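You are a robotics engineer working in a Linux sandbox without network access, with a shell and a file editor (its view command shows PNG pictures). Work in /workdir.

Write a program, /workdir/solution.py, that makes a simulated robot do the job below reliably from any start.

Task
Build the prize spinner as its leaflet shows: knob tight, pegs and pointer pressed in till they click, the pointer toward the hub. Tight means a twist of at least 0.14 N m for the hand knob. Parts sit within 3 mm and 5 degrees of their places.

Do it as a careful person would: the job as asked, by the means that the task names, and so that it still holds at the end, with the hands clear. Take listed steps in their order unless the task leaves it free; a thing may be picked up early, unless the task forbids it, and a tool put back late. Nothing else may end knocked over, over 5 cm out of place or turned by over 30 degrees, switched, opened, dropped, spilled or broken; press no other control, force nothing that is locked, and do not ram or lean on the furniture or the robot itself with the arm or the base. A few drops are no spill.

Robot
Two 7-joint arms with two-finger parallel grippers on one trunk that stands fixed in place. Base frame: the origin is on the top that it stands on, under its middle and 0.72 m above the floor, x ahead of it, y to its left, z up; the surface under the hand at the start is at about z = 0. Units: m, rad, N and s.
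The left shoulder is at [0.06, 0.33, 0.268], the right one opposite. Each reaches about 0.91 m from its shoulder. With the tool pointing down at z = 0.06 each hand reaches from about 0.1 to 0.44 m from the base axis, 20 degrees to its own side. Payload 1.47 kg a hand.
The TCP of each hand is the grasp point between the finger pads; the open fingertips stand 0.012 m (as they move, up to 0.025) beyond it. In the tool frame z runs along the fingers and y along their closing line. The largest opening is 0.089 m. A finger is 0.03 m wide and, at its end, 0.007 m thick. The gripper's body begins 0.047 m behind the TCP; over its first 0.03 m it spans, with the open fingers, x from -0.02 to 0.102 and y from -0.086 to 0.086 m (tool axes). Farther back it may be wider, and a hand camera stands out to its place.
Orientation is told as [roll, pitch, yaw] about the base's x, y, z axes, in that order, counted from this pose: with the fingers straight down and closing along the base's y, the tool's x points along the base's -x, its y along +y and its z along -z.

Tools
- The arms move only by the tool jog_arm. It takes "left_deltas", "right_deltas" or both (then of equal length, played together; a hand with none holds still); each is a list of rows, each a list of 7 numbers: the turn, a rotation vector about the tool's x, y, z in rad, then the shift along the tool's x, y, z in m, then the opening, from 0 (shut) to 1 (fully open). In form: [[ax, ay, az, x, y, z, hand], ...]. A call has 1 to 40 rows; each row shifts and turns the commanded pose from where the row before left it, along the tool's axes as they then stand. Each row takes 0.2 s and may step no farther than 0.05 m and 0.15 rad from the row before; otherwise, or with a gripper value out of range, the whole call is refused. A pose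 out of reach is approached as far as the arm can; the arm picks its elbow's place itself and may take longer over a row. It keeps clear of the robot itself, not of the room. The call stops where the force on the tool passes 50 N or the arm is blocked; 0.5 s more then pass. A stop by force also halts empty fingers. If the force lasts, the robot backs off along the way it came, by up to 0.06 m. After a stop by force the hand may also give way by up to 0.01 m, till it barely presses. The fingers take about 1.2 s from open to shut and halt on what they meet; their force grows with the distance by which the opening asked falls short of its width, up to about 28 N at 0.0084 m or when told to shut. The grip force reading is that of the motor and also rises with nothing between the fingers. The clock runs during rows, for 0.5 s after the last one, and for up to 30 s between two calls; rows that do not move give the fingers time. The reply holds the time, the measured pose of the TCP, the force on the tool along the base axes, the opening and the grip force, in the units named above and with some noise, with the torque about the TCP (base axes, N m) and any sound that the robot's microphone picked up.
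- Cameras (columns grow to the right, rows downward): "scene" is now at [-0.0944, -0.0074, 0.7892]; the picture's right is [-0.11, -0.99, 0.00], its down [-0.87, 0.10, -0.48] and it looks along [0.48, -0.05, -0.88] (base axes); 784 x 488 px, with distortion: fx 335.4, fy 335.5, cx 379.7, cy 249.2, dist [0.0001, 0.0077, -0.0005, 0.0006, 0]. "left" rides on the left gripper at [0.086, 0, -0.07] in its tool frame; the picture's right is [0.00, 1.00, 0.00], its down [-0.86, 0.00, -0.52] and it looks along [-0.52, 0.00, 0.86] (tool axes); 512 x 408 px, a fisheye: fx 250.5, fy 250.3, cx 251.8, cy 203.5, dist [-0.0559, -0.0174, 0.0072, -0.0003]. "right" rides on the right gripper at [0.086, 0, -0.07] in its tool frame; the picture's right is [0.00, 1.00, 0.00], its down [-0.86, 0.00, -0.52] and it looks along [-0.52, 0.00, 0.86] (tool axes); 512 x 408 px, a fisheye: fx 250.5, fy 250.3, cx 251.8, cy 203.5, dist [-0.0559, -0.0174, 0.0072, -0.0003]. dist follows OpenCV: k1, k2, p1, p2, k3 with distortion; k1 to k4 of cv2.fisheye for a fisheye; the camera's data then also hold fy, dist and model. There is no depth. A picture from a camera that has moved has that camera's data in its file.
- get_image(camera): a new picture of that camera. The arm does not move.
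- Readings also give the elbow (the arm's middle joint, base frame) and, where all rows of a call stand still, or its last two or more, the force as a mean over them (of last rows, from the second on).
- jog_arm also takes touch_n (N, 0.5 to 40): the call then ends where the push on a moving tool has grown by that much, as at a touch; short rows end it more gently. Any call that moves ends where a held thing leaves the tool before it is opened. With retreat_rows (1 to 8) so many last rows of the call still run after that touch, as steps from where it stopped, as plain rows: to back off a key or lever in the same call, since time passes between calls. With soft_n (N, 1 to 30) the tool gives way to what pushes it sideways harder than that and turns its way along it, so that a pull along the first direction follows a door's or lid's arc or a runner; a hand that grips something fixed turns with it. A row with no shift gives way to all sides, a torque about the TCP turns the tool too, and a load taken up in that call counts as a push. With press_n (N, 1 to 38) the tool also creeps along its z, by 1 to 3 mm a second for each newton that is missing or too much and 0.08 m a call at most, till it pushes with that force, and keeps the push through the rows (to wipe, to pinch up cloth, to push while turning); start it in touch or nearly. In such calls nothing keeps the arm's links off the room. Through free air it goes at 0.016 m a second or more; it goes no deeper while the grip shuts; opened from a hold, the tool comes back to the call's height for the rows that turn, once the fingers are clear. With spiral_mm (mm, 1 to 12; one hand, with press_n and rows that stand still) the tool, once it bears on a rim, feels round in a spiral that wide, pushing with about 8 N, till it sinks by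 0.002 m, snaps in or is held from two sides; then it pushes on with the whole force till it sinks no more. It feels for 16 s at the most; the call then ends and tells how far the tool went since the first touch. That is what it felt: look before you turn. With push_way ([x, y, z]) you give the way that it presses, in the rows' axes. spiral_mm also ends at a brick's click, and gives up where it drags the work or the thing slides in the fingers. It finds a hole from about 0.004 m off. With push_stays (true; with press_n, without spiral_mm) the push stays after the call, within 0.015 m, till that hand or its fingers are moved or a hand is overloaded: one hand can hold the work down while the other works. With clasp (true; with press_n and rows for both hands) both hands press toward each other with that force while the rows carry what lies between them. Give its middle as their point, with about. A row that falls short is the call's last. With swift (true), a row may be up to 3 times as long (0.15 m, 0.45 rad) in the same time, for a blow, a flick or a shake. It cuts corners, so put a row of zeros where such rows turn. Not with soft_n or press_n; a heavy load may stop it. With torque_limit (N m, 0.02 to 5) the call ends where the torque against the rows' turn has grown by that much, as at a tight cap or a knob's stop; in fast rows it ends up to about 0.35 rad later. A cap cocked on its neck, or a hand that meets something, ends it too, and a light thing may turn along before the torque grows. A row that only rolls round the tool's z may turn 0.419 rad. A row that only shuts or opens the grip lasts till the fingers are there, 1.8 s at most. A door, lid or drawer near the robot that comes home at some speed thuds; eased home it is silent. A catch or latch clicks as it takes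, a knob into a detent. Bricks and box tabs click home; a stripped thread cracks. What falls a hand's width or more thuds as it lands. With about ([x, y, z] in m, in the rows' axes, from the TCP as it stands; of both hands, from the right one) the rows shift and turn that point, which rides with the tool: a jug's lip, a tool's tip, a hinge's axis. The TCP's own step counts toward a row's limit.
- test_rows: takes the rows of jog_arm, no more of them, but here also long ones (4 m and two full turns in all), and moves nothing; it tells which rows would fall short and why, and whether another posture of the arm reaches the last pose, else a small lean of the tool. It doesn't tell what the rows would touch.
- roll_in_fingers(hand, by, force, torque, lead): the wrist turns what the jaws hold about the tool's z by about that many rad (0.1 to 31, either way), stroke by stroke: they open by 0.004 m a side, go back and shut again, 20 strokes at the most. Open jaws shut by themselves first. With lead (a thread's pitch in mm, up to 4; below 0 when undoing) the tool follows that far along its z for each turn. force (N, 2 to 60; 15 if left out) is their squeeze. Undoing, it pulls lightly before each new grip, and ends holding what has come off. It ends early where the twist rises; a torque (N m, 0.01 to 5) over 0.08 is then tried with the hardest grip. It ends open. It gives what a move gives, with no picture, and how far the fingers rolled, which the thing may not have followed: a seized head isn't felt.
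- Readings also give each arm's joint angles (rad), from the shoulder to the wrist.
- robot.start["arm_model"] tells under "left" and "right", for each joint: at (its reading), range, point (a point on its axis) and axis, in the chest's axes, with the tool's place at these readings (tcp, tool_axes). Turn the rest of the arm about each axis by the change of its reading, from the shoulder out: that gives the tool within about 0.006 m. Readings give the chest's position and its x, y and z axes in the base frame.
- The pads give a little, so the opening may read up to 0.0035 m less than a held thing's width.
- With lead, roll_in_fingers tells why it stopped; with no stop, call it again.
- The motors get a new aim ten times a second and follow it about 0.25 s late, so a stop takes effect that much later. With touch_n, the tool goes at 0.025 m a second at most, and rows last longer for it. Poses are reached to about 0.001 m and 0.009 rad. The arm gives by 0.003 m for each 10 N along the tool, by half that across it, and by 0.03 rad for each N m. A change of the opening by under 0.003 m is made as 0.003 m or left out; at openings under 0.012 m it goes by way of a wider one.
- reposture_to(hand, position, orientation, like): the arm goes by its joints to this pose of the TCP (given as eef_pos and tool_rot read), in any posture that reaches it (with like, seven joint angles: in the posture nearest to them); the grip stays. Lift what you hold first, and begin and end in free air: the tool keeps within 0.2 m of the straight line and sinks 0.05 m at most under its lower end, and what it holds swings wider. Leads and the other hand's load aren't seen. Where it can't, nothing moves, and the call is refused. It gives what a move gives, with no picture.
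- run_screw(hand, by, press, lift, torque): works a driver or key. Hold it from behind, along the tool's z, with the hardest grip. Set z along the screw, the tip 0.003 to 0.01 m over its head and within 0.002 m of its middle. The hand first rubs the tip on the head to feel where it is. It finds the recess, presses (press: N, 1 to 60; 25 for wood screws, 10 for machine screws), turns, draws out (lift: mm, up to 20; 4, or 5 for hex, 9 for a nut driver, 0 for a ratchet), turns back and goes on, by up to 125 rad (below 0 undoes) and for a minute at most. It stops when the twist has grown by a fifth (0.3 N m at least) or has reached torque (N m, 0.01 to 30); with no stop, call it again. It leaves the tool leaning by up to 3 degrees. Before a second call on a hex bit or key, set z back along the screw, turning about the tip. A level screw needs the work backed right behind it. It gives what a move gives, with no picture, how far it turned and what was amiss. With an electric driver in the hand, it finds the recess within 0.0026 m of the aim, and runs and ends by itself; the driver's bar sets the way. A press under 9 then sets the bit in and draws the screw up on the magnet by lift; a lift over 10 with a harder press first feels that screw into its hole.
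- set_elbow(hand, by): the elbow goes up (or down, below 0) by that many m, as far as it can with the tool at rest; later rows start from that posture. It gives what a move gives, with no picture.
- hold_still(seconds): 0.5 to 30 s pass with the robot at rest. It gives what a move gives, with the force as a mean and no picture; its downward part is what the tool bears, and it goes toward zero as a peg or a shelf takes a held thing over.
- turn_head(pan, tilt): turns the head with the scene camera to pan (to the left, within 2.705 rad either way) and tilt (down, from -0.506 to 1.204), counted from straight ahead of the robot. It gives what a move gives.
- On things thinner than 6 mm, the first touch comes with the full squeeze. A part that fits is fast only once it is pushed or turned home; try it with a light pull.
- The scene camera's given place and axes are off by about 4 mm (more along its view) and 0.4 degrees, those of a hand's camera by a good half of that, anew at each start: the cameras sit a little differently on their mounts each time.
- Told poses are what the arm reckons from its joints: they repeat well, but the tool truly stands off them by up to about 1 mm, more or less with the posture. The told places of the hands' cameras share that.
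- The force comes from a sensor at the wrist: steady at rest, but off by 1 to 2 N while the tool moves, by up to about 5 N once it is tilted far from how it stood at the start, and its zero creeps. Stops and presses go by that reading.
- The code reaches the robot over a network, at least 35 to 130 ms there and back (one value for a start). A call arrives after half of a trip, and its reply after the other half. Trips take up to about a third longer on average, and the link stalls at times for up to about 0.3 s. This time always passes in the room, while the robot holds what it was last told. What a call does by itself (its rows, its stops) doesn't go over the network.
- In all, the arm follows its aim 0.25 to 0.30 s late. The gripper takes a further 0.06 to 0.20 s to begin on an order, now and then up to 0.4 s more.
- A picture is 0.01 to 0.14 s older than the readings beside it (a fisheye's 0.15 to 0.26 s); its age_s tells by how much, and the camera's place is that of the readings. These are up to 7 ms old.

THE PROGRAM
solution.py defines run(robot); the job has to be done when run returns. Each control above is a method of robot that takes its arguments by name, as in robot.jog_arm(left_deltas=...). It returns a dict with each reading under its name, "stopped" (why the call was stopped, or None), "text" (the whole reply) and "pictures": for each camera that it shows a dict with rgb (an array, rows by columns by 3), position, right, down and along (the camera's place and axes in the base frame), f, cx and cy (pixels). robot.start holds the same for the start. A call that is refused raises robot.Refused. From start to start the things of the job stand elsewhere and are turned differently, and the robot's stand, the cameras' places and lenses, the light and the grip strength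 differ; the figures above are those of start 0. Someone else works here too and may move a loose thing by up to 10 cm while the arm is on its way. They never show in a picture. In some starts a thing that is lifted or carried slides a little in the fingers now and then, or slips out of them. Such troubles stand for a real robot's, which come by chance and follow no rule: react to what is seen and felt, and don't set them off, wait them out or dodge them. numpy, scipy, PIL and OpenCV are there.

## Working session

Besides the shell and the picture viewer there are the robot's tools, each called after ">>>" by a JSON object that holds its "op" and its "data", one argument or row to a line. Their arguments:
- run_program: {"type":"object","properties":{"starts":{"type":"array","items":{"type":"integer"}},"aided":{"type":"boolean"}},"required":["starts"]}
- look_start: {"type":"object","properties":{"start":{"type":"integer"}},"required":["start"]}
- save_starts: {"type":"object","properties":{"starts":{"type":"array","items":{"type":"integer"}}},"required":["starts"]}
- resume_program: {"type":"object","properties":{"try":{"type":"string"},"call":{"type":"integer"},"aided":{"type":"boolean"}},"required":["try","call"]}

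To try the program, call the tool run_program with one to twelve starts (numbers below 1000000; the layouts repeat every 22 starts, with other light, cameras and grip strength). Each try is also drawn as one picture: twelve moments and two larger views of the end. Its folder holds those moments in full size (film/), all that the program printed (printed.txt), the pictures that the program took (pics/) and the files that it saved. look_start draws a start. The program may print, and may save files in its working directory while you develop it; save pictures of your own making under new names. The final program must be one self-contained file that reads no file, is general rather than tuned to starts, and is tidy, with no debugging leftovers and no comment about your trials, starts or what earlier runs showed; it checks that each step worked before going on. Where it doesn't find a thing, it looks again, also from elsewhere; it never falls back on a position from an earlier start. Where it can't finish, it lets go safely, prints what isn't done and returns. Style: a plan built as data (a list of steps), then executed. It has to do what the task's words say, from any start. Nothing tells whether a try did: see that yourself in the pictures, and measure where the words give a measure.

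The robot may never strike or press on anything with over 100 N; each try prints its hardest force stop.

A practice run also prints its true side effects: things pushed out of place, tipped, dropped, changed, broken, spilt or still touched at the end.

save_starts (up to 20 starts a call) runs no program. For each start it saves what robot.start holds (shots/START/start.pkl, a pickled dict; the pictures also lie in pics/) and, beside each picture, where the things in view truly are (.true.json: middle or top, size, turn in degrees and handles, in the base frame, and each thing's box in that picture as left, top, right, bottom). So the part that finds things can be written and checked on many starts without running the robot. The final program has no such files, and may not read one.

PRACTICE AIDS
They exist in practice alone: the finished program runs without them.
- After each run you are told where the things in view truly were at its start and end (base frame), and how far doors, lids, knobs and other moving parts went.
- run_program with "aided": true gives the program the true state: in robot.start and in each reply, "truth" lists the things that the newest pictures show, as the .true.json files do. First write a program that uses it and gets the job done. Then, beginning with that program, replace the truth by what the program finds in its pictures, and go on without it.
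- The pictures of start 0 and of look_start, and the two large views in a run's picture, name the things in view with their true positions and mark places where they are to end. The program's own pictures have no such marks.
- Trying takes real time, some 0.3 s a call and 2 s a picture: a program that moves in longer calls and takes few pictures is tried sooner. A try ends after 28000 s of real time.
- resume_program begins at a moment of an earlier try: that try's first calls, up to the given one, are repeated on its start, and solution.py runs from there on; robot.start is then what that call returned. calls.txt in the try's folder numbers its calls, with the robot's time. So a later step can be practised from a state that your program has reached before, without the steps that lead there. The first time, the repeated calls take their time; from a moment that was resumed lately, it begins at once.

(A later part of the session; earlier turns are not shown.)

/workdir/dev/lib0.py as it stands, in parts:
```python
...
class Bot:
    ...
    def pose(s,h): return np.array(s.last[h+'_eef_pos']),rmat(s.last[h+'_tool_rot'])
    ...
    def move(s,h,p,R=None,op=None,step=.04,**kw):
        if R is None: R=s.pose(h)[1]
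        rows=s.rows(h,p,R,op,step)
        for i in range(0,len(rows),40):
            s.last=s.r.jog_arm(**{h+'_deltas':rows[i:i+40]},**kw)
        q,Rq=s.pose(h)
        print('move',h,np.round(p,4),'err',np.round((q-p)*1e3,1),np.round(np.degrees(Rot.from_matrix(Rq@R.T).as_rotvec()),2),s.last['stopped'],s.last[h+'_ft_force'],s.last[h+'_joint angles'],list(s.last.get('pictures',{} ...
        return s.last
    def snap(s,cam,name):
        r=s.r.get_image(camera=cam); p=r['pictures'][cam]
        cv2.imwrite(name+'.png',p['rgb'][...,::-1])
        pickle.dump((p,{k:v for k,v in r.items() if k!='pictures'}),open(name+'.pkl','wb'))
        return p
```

View /workdir/v/a.png

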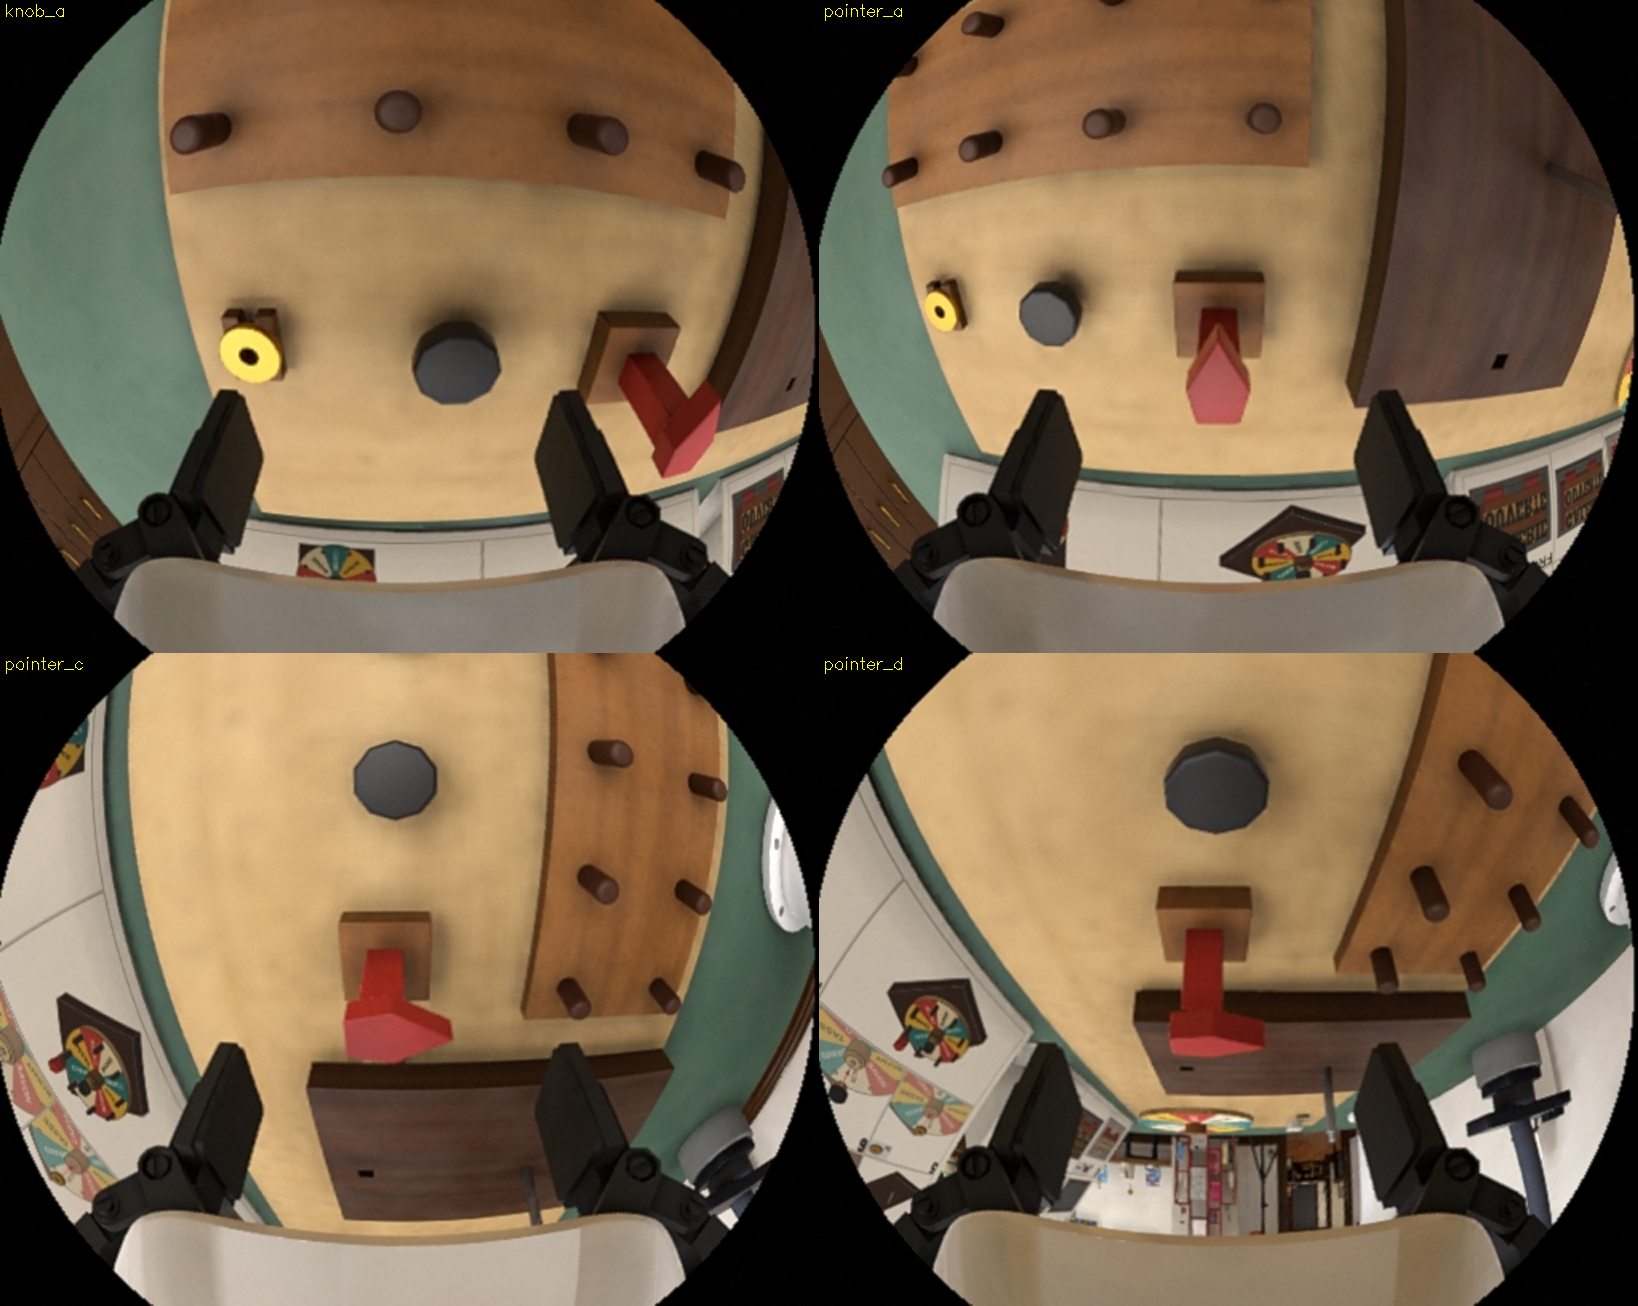

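View /workdir/v/b.png

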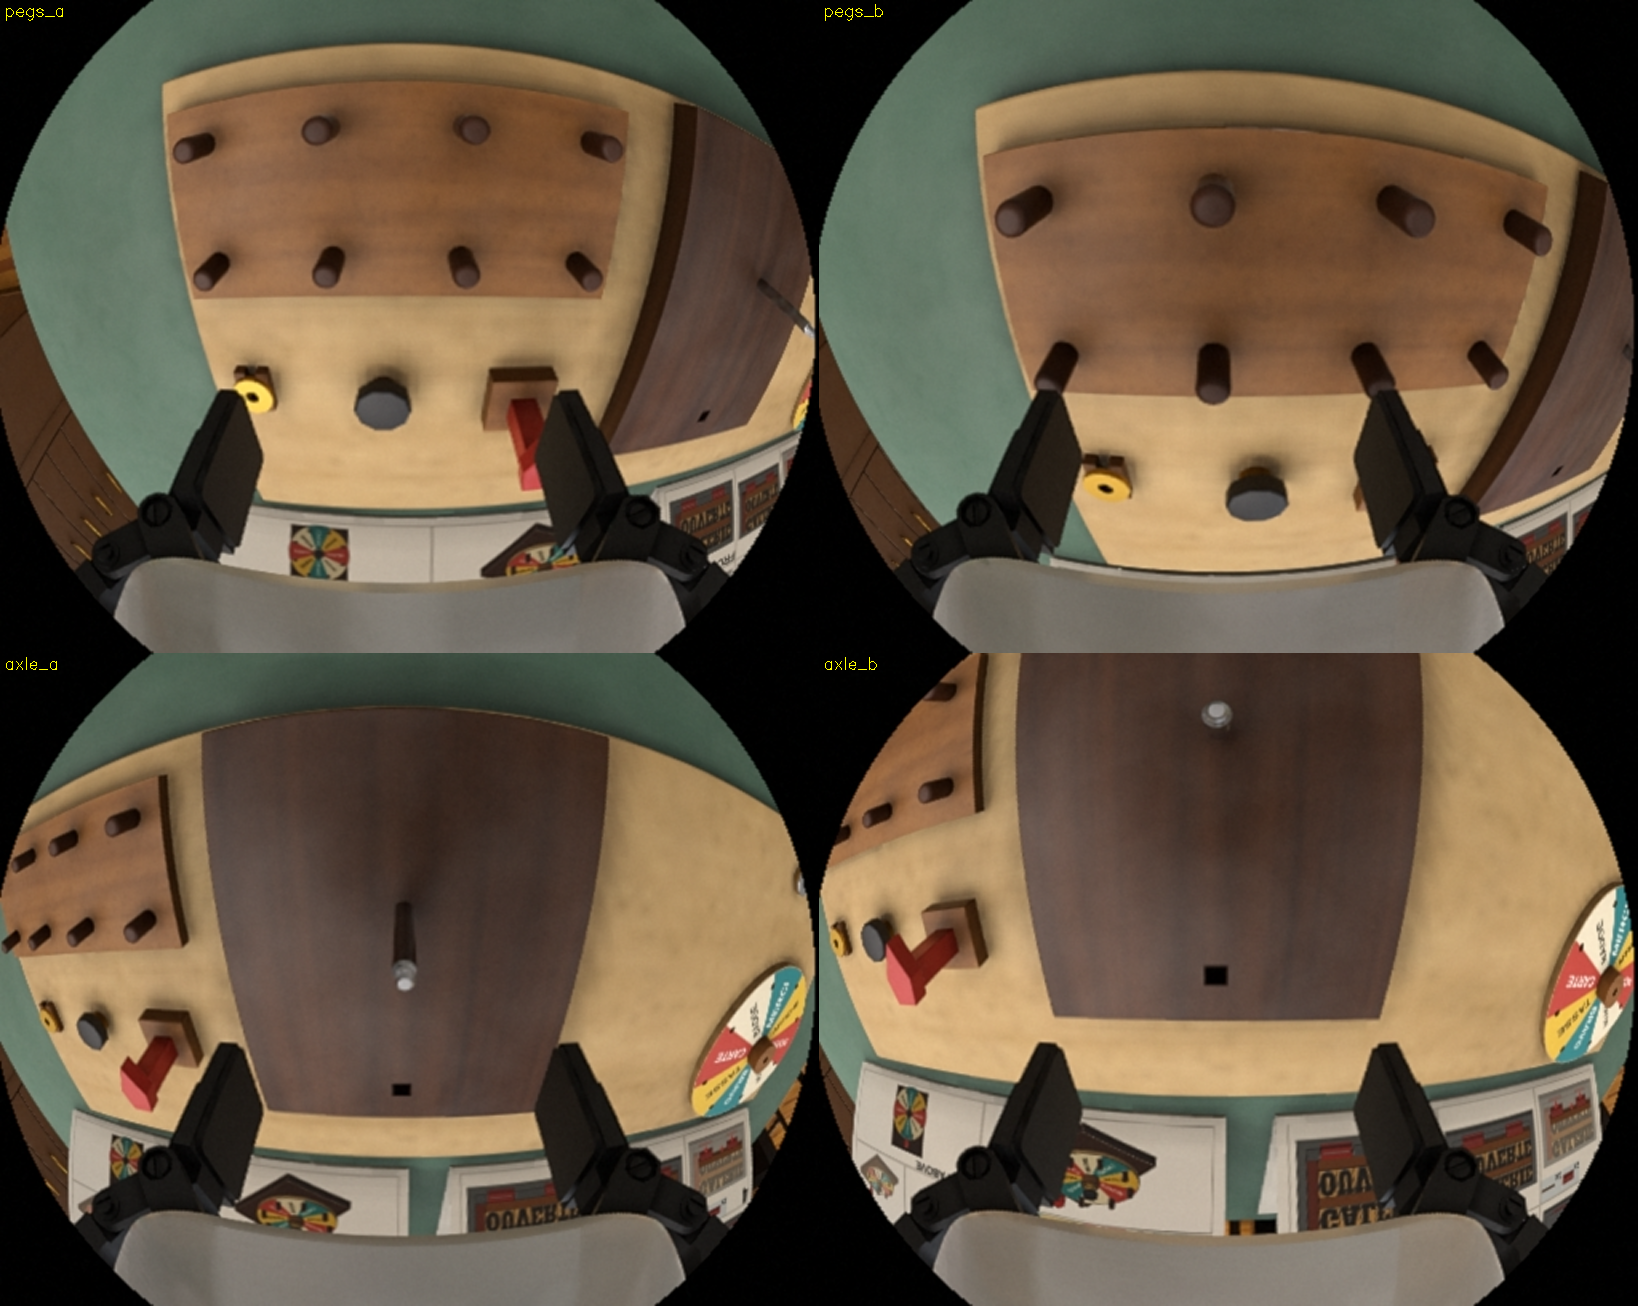

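View /workdir/v/c.png

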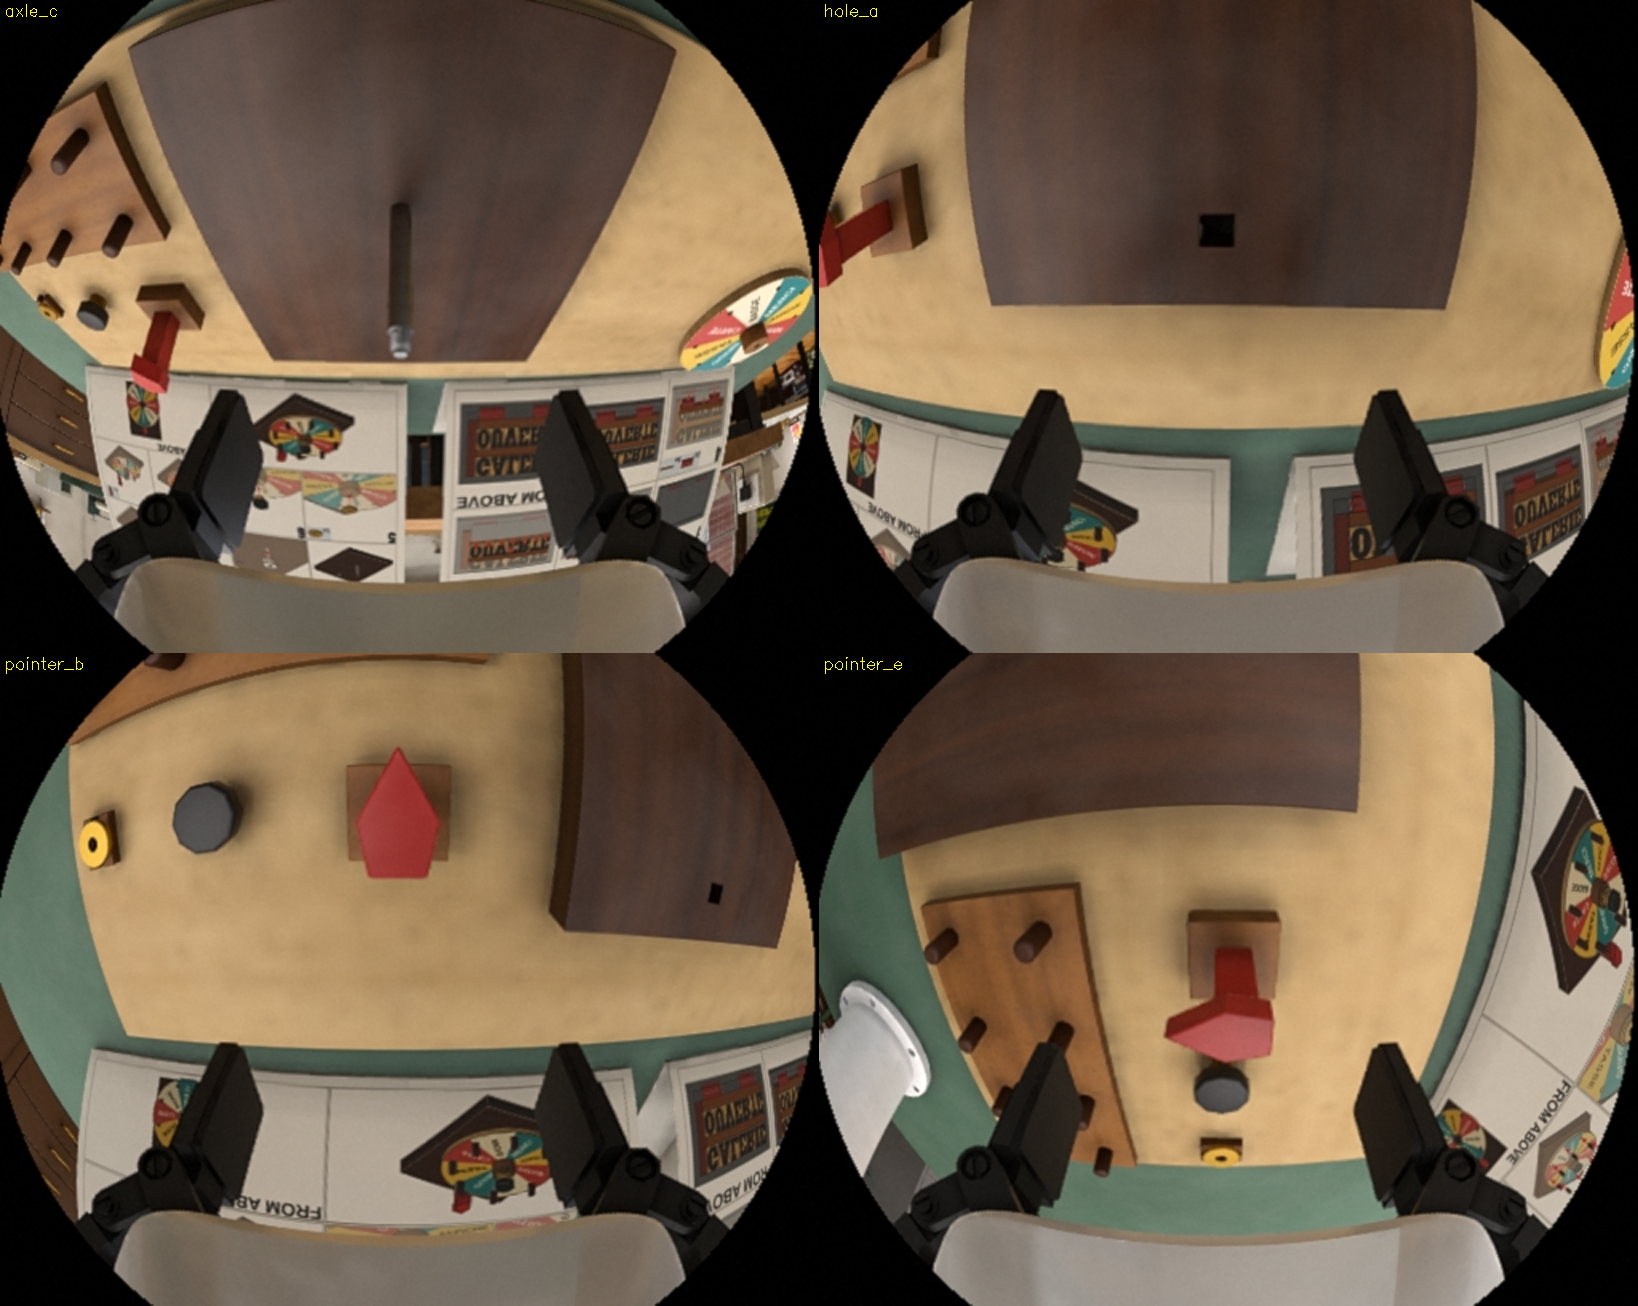

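```bash
cd /workdir; cat > dev/geo.py <<'E'
import numpy as np, cv2, pickle
def load(p): return pickle.load(open(p,'rb'))
def axes(c):
    M=np.array([c['right'],c['down'],c['along']],float); u,s,vt=np.linalg.svd(M); return u@vt
def project(c,P):
    P=np.asarray(P,float); q=(P-np.array(c['position']))@axes(c).T
    k=c['dist']
    if c['model']=='fisheye':
        r=np.hypot(q[...,0],q[...,1])+1e-12; th=np.arctan2(r,q[...,2]); t2=th*th
        d=th*(1+t2*(k[0]+t2*(k[1]+t2*(k[2]+t2*k[3]))))/r
        return np.stack([c['f']*q[...,0]*d+c['cx'],c['fy']*q[...,1]*d+c['cy']],-1)
    x=q[...,0]/q[...,2];y=q[...,1]/q[...,2];r2=x*x+y*y;d=1+r2*(k[0]+r2*(k[1]+r2*k[4]))
    return np.stack([c['f']*(x*d+2*k[2]*x*y+k[3]*(r2+2*x*x))+c['cx'],c['fy']*(y*d+k[2]*(r2+2*y*y)+2*k[3]*x*y)+c['cy']],-1)
def ray(c,uv):
    uv=np.asarray(uv,float); x=(uv[...,0]-c['cx'])/c['f'];y=(uv[...,1]-c['cy'])/c['fy'];k=c['dist']
    if c['model']=='fisheye':
        rd=np.hypot(x,y)+1e-12; th=rd.copy()
        for _ in range(30):
            t2=th*th; th=rd/(1+t2*(k[0]+t2*(k[1]+t2*(k[2]+t2*k[3]))))
        v=np.stack([np.sin(th)*x/rd,np.sin(th)*y/rd,np.cos(th)],-1)
    else:
        v=np.stack([x,y,np.ones_like(x)],-1)
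    return v@axes(c)
def plane(c,uv,z):
    d=ray(c,uv);p=np.array(c['position']);return p+d*((z-p[2])/d[...,2])[...,None]
def tri(obs):
    A=np.zeros((3,3));b=np.zeros(3)
    for c,uv in obs:
        d=ray(c,uv);d/=np.linalg.norm(d);M=np.eye(3)-np.outer(d,d);A+=M;b+=M@np.array(c['position'])
    return np.linalg.solve(A,b)
def rect(c,org,eu,ev,half,res):
    n=int(half/res); g=np.arange(-n,n+1)*res
    P=np.array(org)+g[None,:,None]*np.array(eu)+g[:,None,None]*np.array(ev)
    uv=project(c,P).astype(np.float32)
    return cv2.remap(c['rgb'],uv[...,0],uv[...,1],cv2.INTER_CUBIC)
def grid(im,half,res,step=0.005):
    im=im.copy();n=im.shape[0]//2
    for k in range(-int(half/step),int(half/step)+1):
        x=int(round(n+k*step/res)); 
        for a in (0,n,im.shape[0]-1):
            cv2.line(im,(x,a-4),(x,a+4),(0,255,0),1);cv2.line(im,(a-4,x),(a+4,x),(0,255,0),1)
    return im
def save(name,ims,cols=3):
    H=max(i.shape[0] for i in ims);W=max(i.shape[1] for i in ims)
    r=-(-len(ims)//cols);M=np.zeros((r*H,cols*W,3),np.uint8)
    for k,i in enumerate(ims): M[k//cols*H:k//cols*H+i.shape[0],k%cols*W:k%cols*W+i.shape[1]]=i if i.ndim==3 else i[...,None]
    cv2.imwrite(name,M[...,::-1])
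E
cat > dev/m1.py <<'E'
import sys; sys.path.insert(0,'dev')
from geo import *
L=lambda n: load(f'runs/005_start0/{n}.pkl')[0]
ims=[]
def T(n,org,half=.025,res=.0001): ims.append(grid(rect(L(n),org,[0,-1,0],[-1,0,0],half,res),half,res))
def V(n,org,eu,half=.025,res=.0001): ims.append(grid(rect(L(n),org,eu,[0,0,-1],half,res),half,res))
T('collar_a',[.233,.322,.026]);T('bear_b',[.232,.247,.021]);T('wheel_b',[.405,.268,.039])
T('washer_b',[.366,-.402,.024]);T('pointer_c',[.367,-.324,.033]);T('pointer_b',[.366,-.244,.078])
V('axle_c',[.304,-.084,.08],[0,-1,0]);V('axle_c',[.304,-.084,.04],[0,-1,0]);V('pointer_d',[.366,-.244,.046],[1,0,0],.05,.0002)
save('v/a.png',ims)
print('hole',tri([(L('axle_b'),[(1216-819)/1.6,(976-653)/1.6]),(L('hole_a'),[(1217-819)/1.6,230/1.6]),(L('axle_a'),[401/1.6,(1089.5-653)/1.6])]))
print('tip',tri([(L('axle_b'),[(1216-819)/1.6,(711-653)/1.6]),(L('axle_c'),[400/1.6,354/1.6]),(L('axle_a'),[405/1.6,(984-653)/1.6])]))
print('wheelhole',tri([(L('wheel_a'),[193/1.6,284/1.6]),(L('wheel_b'),[(1058-819)/1.6,87/1.6])]),tri([(L('wheel_a'),[601/1.6,286/1.6]),(L('wheel_b'),[(1383-819)/1.6,88/1.6])]))
print('hub',tri([(L('wheel_a'),[393/1.6,388/1.6]),(L('wheel_b'),[(1220-819)/1.6,138/1.6])]))
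E
python3 dev/m1.py
```

```text
hole [ 0.39193254 -0.08628995  0.03652822]
tip [ 0.27893644 -0.08527355  0.0987493 ]
wheelhole [0.37447594 0.1918799  0.02094535] [0.37531281 0.34087479 0.02099136]
hub [0.40544161 0.26609284 0.03890014]
```

View /workdir/v/a.png

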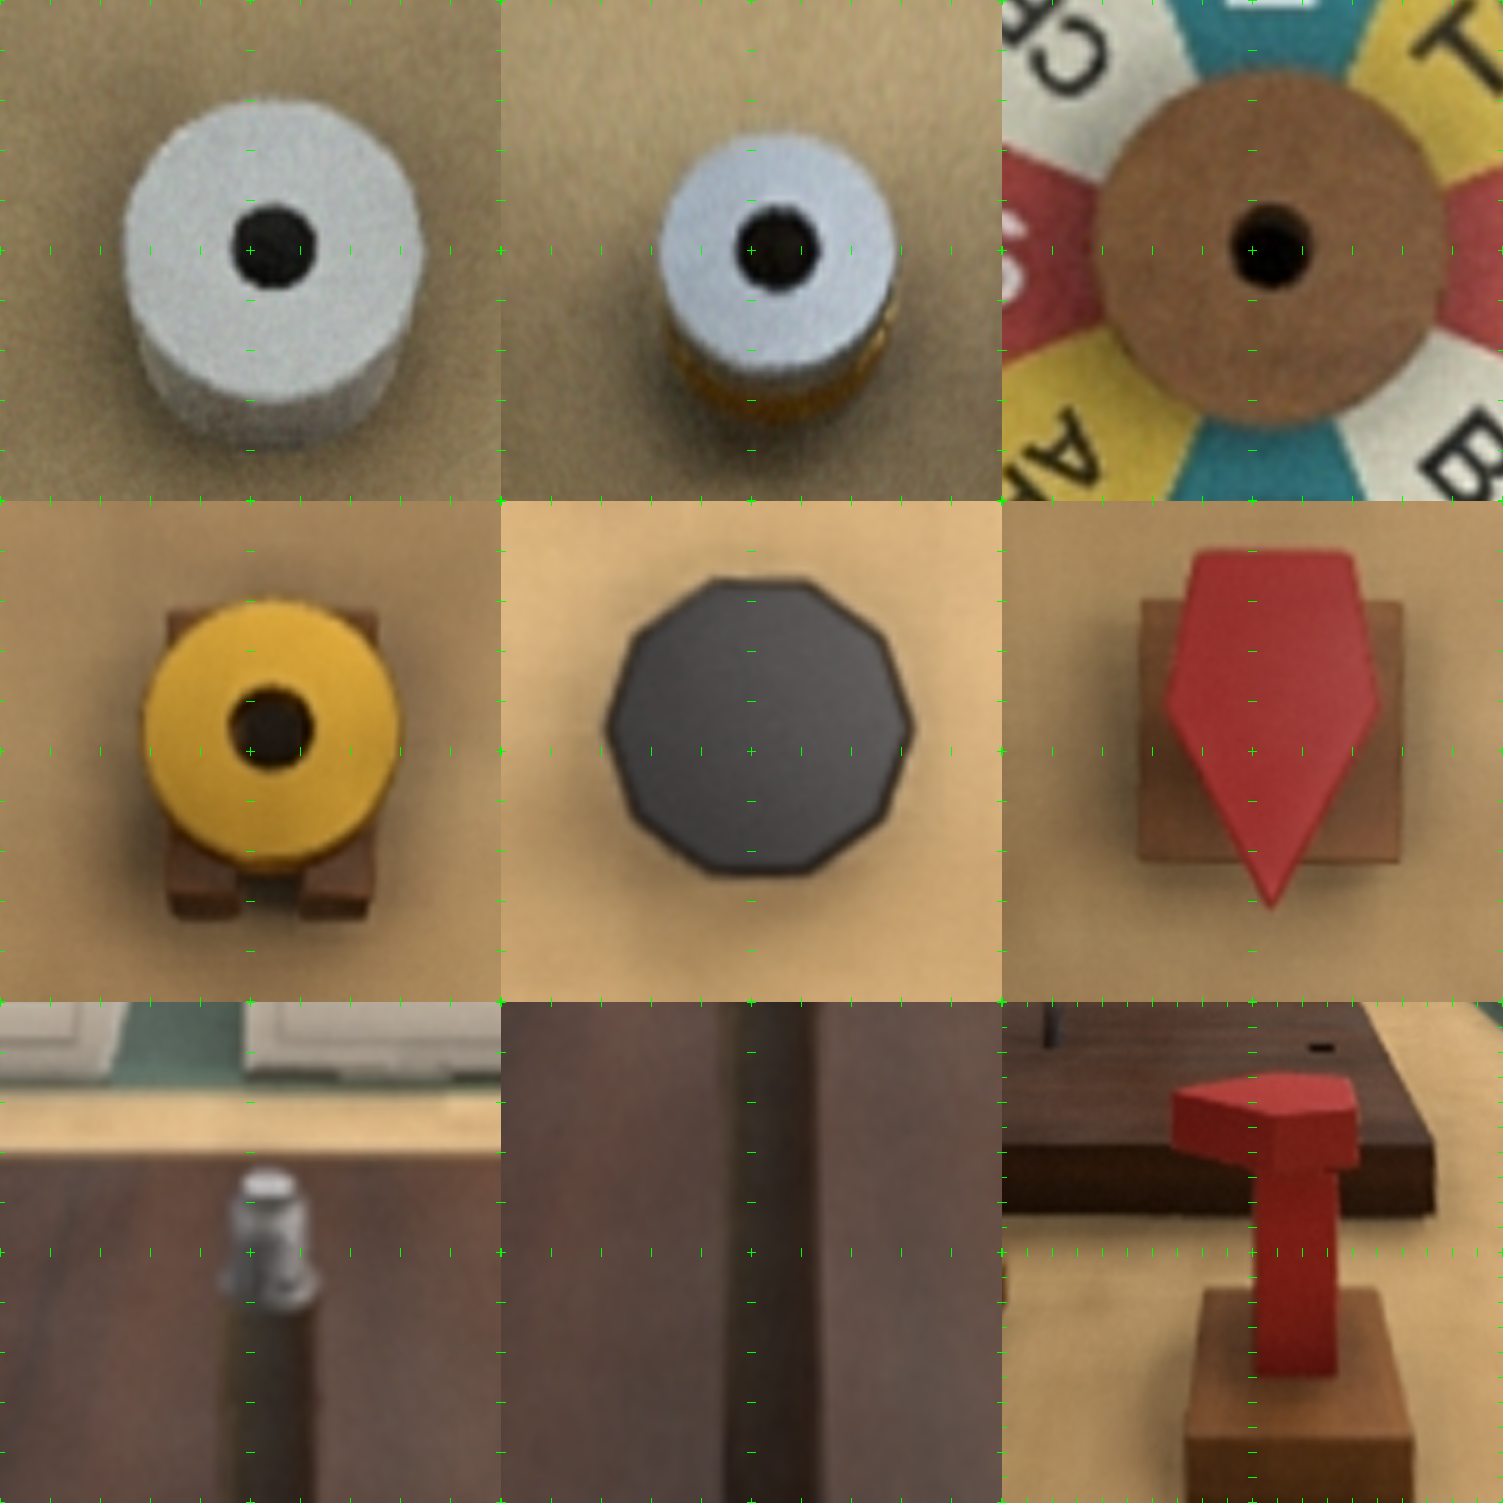

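```bash
cd /workdir; cat > dev/kin.py <<'E'
import numpy as np,pickle
from scipy.spatial.transform import Rotation as Rot
from scipy.optimize import least_squares
R0=np.diag([-1.,1.,-1.])
def down(yaw=0.,pitch=0.,roll=0.): return Rot.from_euler('xyz',[roll,pitch,yaw]).as_matrix()@R0
S=pickle.load(open('/workdir/shots/0/start.pkl','rb'))
def fk(h,q,S=S):
    m=S['arm_model'][h];R=np.eye(3);t=np.zeros(3);pts=[]
    for a,p,d in zip(m['axis'],m['point'],np.array(q)-m['at']):
        a=np.array(a)/np.linalg.norm(a);p=np.array(p);pts.append(R@p+t+[0,0,.268])
        Q=Rot.from_rotvec(a*d).as_matrix();t=t+R@(p-Q@p);R=R@Q
    return R@np.array(m['tcp'])+t+[0,0,.268],R@np.array(m['tool_axes']).T,np.array(pts)
def ik(h,p,R,q0,fix=None):
    def f(q):
        a,B,_=fk(h,q);r=[*(a-p)*10,*Rot.from_matrix(B@R.T).as_rotvec()]
        r.append(q[fix[0]]-fix[1] if fix else 0)
        return r
    s=least_squares(f,q0);return s.x,s.cost
if __name__=='__main__':
    np.set_printoptions(precision=3,suppress=True,linewidth=200)
    print(fk('left',[0.559, -0.834, -0.887, 3.159, -0.899, 0.822, -2.564]))
    for h,p,q in [('left',[.21,.328,.025],[1.141, -0.935, -1.159, 3.135, -1.155, 0.937, -2.007]),('right',[.208,-.336,.04],[-1.141, -0.935, 1.159, 3.135, 1.155, 0.937, 2.007])]:
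        print(h,p)
        sg=1 if h=='left' else -1
        for q3 in np.arange(1.0,2.4,.15):
            q,c=ik(h,np.array(p),down(0),q,(2,-sg*q3));pts=fk(h,q)[2];print(q,round(c,6),'elbow',pts[3],'wrist',pts[4])
E
python3 dev/kin.py
```

```text
(array([0.251, 0.322, 0.045]), array([[-1.   , -0.001,  0.001],
       [-0.001,  1.   , -0.001],
       [-0.001, -0.001, -1.   ]]), array([[ 0.06 ,  0.33 ,  0.268],
       [ 0.06 ,  0.33 ,  0.268],
       [-0.124,  0.445,  0.465],
       [-0.084,  0.468,  0.49 ],
       [ 0.187,  0.364,  0.292],
       [ 0.187,  0.364,  0.292],
       [ 0.251,  0.322,  0.195]]))
left [0.21, 0.328, 0.025]
[ 0.313 -1.054 -1.     3.318 -1.096  0.966 -2.649] 0.0 elbow [-0.155  0.446  0.438] wrist [0.143 0.364 0.272]
[ 0.386 -1.147 -1.15   3.304 -1.224  1.086 -2.588] 0.0 elbow [-0.161  0.472  0.408] wrist [0.145 0.368 0.272]
[ 0.451 -1.283 -1.3    3.291 -1.346  1.247 -2.538] 0.0 elbow [-0.167  0.496  0.365] wrist [0.147 0.371 0.272]
[ 0.495 -1.467 -1.45   3.283 -1.466  1.451 -2.505] 0.0 elbow [-0.171  0.514  0.305] wrist [0.149 0.373 0.272]
[ 0.507 -1.68  -1.6    3.281 -1.585  1.683 -2.494] 0.0 elbow [-0.169  0.517  0.235] wrist [0.149 0.374 0.272]
[ 0.482 -1.882 -1.75   3.285 -1.703  1.904 -2.51 ] 0.0 elbow [-0.161  0.504  0.169] wrist [0.149 0.373 0.272]
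[ 0.428 -2.043 -1.9    3.294 -1.821  2.087 -2.548] 0.0 elbow [-0.15  0.48  0.12] wrist [0.147 0.371 0.272]
[ 0.358 -2.156 -2.05   3.306 -1.943  2.225 -2.6  ] 0.0 elbow [-0.14   0.454  0.086] wrist [0.145 0.367 0.272]
[ 0.282 -2.23  -2.2    3.32  -2.071  2.326 -2.661] 0.0 elbow [-0.133  0.43   0.064] wrist [0.143 0.363 0.272]
[ 0.209 -2.273 -2.35   3.335 -2.208  2.4   -2.729] 0.0 elbow [-0.128  0.408  0.051] wrist [0.14  0.359 0.272]
right [0.208, -0.336, 0.04]
[-0.352 -1.279  1.     3.319  1.053  1.187  2.629] 0.0 elbow [-0.181 -0.194  0.379] wrist [ 0.142 -0.299  0.287]
[-0.426 -1.382  1.15   3.304  1.184  1.318  2.562] 0.0 elbow [-0.179 -0.169  0.344] wrist [ 0.144 -0.294  0.287]
[-0.494 -1.532  1.3    3.29   1.308  1.493  2.504] 0.0 elbow [-0.173 -0.147  0.293] wrist [ 0.147 -0.291  0.287]
[-0.543 -1.73   1.45   3.279  1.429  1.711  2.461] 0.0 elbow [-0.162 -0.135  0.228] wrist [ 0.149 -0.288  0.287]
[-0.558 -1.951  1.6    3.274  1.547  1.952  2.441] 0.0 elbow [-0.143 -0.142  0.158] wrist [ 0.15  -0.287  0.287]
[-0.532 -2.153  1.75   3.276  1.66   2.171  2.449] 0.0 elbow [-0.12  -0.164  0.099] wrist [ 0.15  -0.287  0.287]
[-0.474 -2.305  1.9    3.284  1.771  2.342  2.479] 0.0 elbow [-0.101 -0.192  0.059] wrist [ 0.148 -0.289  0.287]
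[-0.397 -2.407  2.05   3.295  1.883  2.466  2.526] 0.0 elbow [-0.087 -0.218  0.034] wrist [ 0.146 -0.292  0.287]
[-0.313 -2.471  2.2    3.309  2.001  2.556  2.583] 0.0 elbow [-0.077 -0.241  0.019] wrist [ 0.144 -0.296  0.287]
[-0.231 -2.508  2.35   3.323  2.13   2.622  2.649] 0.0 elbow [-0.071 -0.261  0.01 ] wrist [ 0.141 -0.3    0.287]
```

```bash
cd /workdir; cat >> dev/lib0.py <<'E'
    def brief(s,h,tag=''):
        r=s.last
        extra=[l for l in r['text'].split('\n') if not any(l.startswith(k) for k in('t:','left_','right_','chest','head pan','left joints','right joints'))]
        print(tag,'t',r['t'],r[h+'_eef_pos'],r[h+'_tool_rot'],'F',r[h+'_ft_force'],'T',r[h+'_wrist_torque'],'w',r[h+'_width'],r[h+'_grip_force'],r['stopped'],extra)
    def grip(s,h,w):
        s.open[h]=float(np.clip(w/0.0888,0,1))
        s.last=s.r.jog_arm(**{h+'_deltas':[[0,0,0,0,0,0,s.open[h]]]}); s.brief(h,'grip')
    def fine(s,h,p,R,n=3):
        for i in range(n):
            s.move(h,p,R)
            if np.linalg.norm(s.pose(h)[0]-p)<.0003: break
    def still(s,h,n,**kw):
        s.last=s.r.jog_arm(**{h+'_deltas':[[0,0,0,0,0,0,s.open[h]]]*n},**kw); s.brief(h,'still')
    def truth(s,cam,name):
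        r=s.r.get_image(camera=cam); t=r['truth']
        if isinstance(t,dict): t=t.get('things',t)
        for x in t:
            if name in x['name']: print('   TRUTH',x)
E
cat dev/lib0.py > solution.py; cat >> solution.py <<'E'
def run(robot):
    b=Bot(robot); h='left'
    print(robot.start['truth'] if 0 else type(robot.start['truth']))
    b.move(h,[0.36,0.268,0.20],down(0))
    # small move convergence
    for i in range(5): b.move(h,[0.405,0.268,0.12],down(0))
    for d in [.0002,.0002,.0002,.0005,-.0005,-.0005,.001,0,0]:
        b.last=robot.jog_arm(left_deltas=[[0,0,0,d,0,0,1]]); b.brief(h,str(d))
    for i,(yaw,pitch,off,z) in enumerate([(0,0,.03,.12),(1.2,0,.03,.12),(2.4,0,.03,.12),(-1.2,0,.03,.12),(0,.3,0,.12),(0,-.3,0,.12),(0,0,.03,.18),(0,0,0.0,.08)]):
        b.move(h,[0.405+off*math.cos(yaw),0.268+off*math.sin(yaw),z],down(yaw,pitch)); b.still(h,1); b.snap(h,f'cal{i}')
    R=down(0,.2); tip=R@[0,0,.0247]
    b.move(h,np.array([.233,.322,.06])-tip,R,op=.6)
    b.snap(h,'pre')
    b.fine(h,np.array([.233,.322,.017])-tip,R)
    b.grip(h,0); b.snap(h,'grip')
    b.move(h,np.array([.233,.322,.125])-tip,R); b.snap(h,'held')
    ax=np.array([.279,-.0836,0])
    b.move(h,ax+[0,0,.125]-tip,R); b.snap(h,'over')
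    b.fine(h,ax+[0,0,.107]-tip,R); b.snap(h,'over2')
    b.move(h,ax+[0,0,.085]-tip,R,touch_n=4,step=.003); b.brief(h,'touch');b.snap(h,'in1')
    b.move(h,ax+[0,0,.038]-tip,R,touch_n=6,step=.004); b.brief(h,'touch');b.snap(h,'in2')
    b.grip(h,.045)
    b.move(h,ax+[0,0,.125]-tip,R); b.snap(h,'after'); b.truth(h,'collar')
E
```

```text
(no output)
```

>>> {"op": "run_program", "data": {
  "starts": [0],
  "aided": true
}}

```text
start 0: the program ran to its end; ended at 64 s after 64 calls; force stops 0; side effects: none; picture: runs/006_start0/film.png
truly, at the start (base frame, m): spinner plinth middle [0.304, -0.084, 0.055], turned -91.0 degrees; axle collar middle [0.233, 0.322, 0.019], turned -91.0 degrees; thrust bearing middle [0.232, 0.247, 0.017], turned -91.0 degrees; thick washer middle [0.366, -0.402, 0.022], turned -91.0 degrees; painted wheel middle [0.405, 0.268, 0.026], turned -91.0 degrees; wheel peg middle [0.222, -0.228, 0.029], turned -1.0 degrees; wheel peg middle [0.222, -0.286, 0.029], turned -1.0 degrees; wheel peg middle [0.221, -0.344, 0.029], turned -1.0 degrees; wheel peg middle [0.221, -0.402, 0.029], turned -1.0 degrees; wheel peg middle [0.282, -0.228, 0.029], turned -1.0 degrees; wheel peg middle [0.282, -0.286, 0.029], turned -1.0 degrees; wheel peg middle [0.281, -0.344, 0.029], turned -1.0 degrees; wheel peg middle [0.281, -0.402, 0.029], turned -1.0 degrees; hand knob middle [0.367, -0.324, 0.023], turned -1.0 degrees; wheel pointer middle [0.366, -0.244, 0.046], turned -91.0 degrees; spinner board middle [0.344, -0.034, 0.013], turned -91.0 degrees
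truly, at the end (base frame, m): spinner plinth middle [0.304, -0.084, 0.055], turned -91.0 degrees; axle collar middle [0.26, 0.059, 0.019], turned -90.0 degrees; thrust bearing middle [0.232, 0.247, 0.017], turned -91.0 degrees; thick washer middle [0.366, -0.402, 0.022], turned -91.0 degrees; painted wheel middle [0.405, 0.268, 0.026], turned -91.0 degrees; wheel peg middle [0.222, -0.228, 0.029], turned -1.0 degrees; wheel peg middle [0.222, -0.286, 0.029], turned -1.0 degrees; wheel peg middle [0.221, -0.344, 0.029], turned -1.0 degrees; wheel peg middle [0.221, -0.402, 0.029], turned -1.0 degrees; wheel peg middle [0.282, -0.228, 0.029], turned -1.0 degrees; wheel peg middle [0.282, -0.286, 0.029], turned -1.0 degrees; wheel peg middle [0.281, -0.344, 0.029], turned -1.0 degrees; wheel peg middle [0.281, -0.402, 0.029], turned -1.0 degrees; hand knob middle [0.367, -0.324, 0.023], turned -1.0 degrees; wheel pointer middle [0.366, -0.244, 0.046], turned -91.0 degrees; spinner board middle [0.344, -0.034, 0.013], turned -91.0 degrees
, 1.168, 2.669] []
move left [0.2379 0.322  0.0412] err [0.2 0.3 0.6] [0.28 0.75 0.11] None [-0.2, 0.4, 0.1] [-0.452, -0.548, 0.653, 3.056, 0.468, 0.817, 2.864] []
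move left [0.2379 0.322  0.0412] err [-0.8  0.  -0.7] [-0.34 -0.34  0.07] None [-0.1, 0.4, -0.1] [-0.436, -0.564, 0.639, 3.074, 0.492, 0.805, 2.843] []
move left [0.2379 0.322  0.0412] err [0.6 0.  0.3] [0.28 0.17 0.06] None [-0.3, 0.4, -0.2] [-0.445, -0.557, 0.651, 3.063, 0.478, 0.812, 2.859] []
grip t 42.6 [0.2384, 0.322, 0.0414] [0.005, 0.203, 0.002] F [-0.4, 0.3, 0.0] T [-0.04, -0.05, 0.01] w 0.03 27.8 None []
move left [0.2379 0.322  0.1492] err [-0.8  0.6  0.3] [-0.11 -0.06  0.02] None [-0.2, 0.3, -0.2] [-0.442, -0.941, 0.464, 2.904, 0.342, 1.346, 2.836] []
move left [ 0.2839 -0.0836  0.1492] err [-18.6 155.8  -0.9] [-0.   -0.   -0.29] None [0.0, 0.1, -0.4] [-0.745, -1.253, 1.22, 2.421, 1.086, 1.751, 3.06] []
move left [ 0.2839 -0.0836  0.1312] err [-18.3 156.1  17.4] [-0.   -0.06 -0.29] None [0.0, 0.3, -0.3] [-0.745, -1.253, 1.218, 2.421, 1.084, 1.751, 3.058] []
move left [ 0.2839 -0.0836  0.1312] err [-18.3 156.2  17.4] [-0.   -0.06 -0.29] None [0.0, 0.2, -0.2] [-0.745, -1.253, 1.218, 2.421, 1.084, 1.751, 3.058] []
move left [ 0.2839 -0.0836  0.1312] err [-18.3 156.1  17.4] [-0.   -0.06 -0.29] None [-0.1, 0.3, -0.2] [-0.745, -1.253, 1.218, 2.421, 1.084, 1.751, 3.058] []
move left [ 0.2839 -0.0836  0.1092] err [-18.3 156.1  39.4] [-0.   -0.06 -0.29] None [-0.1, 0.3, -0.4] [-0.745, -1.253, 1.218, 2.421, 1.084, 1.751, 3.058] []
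touch t 60.4 [0.2656, 0.0725, 0.1486] [0.0, 0.199, -0.005] F [-0.1, 0.3, -0.4] T [-0.04, -0.01, 0.01] w 0.03 27.8 None []
move left [ 0.2839 -0.0836  0.0622] err [-18.3 156.1  86.4] [-0.   -0.06 -0.29] None [-0.3, 0.1, -0.5] [-0.745, -1.253, 1.218, 2.421, 1.084, 1.751, 3.058] []
touch t 61.9 [0.2656, 0.0725, 0.1486] [0.0, 0.199, -0.005] F [-0.3, 0.1, -0.5] T [-0.01, -0.03, 0.0] w 0.03 27.9 None ["left hand out of reach, approached as far as the arm can: row 1 (row 1: the arm would meet the robot's body; short by 0.004 m and 0.0 rad)"]
grip t 63.1 [0.2656, 0.0721, 0.1485] [0.0, 0.199, -0.005] F [-0.3, 0.3, -0.2] T [-0.04, -0.04, 0.01] w 0.0449 0.1 None ['heard: thud']
move left [ 0.2839 -0.0836  0.1492] err [-18.3 155.7  -0.7] [-0.   -0.06 -0.29] None [-0.6, 0.4, -0.2] [-0.745, -1.253, 1.22, 2.421, 1.086, 1.751, 3.06] []
   TRUTH {'name': 'axle collar', 'centre': [0.26, 0.059, 0.019], 'size': [0.03, 0.03, 0.014], 'yaw': -90.0, 'tilt': 0, 'foot_top_z': [0.012, 0.026]}
```

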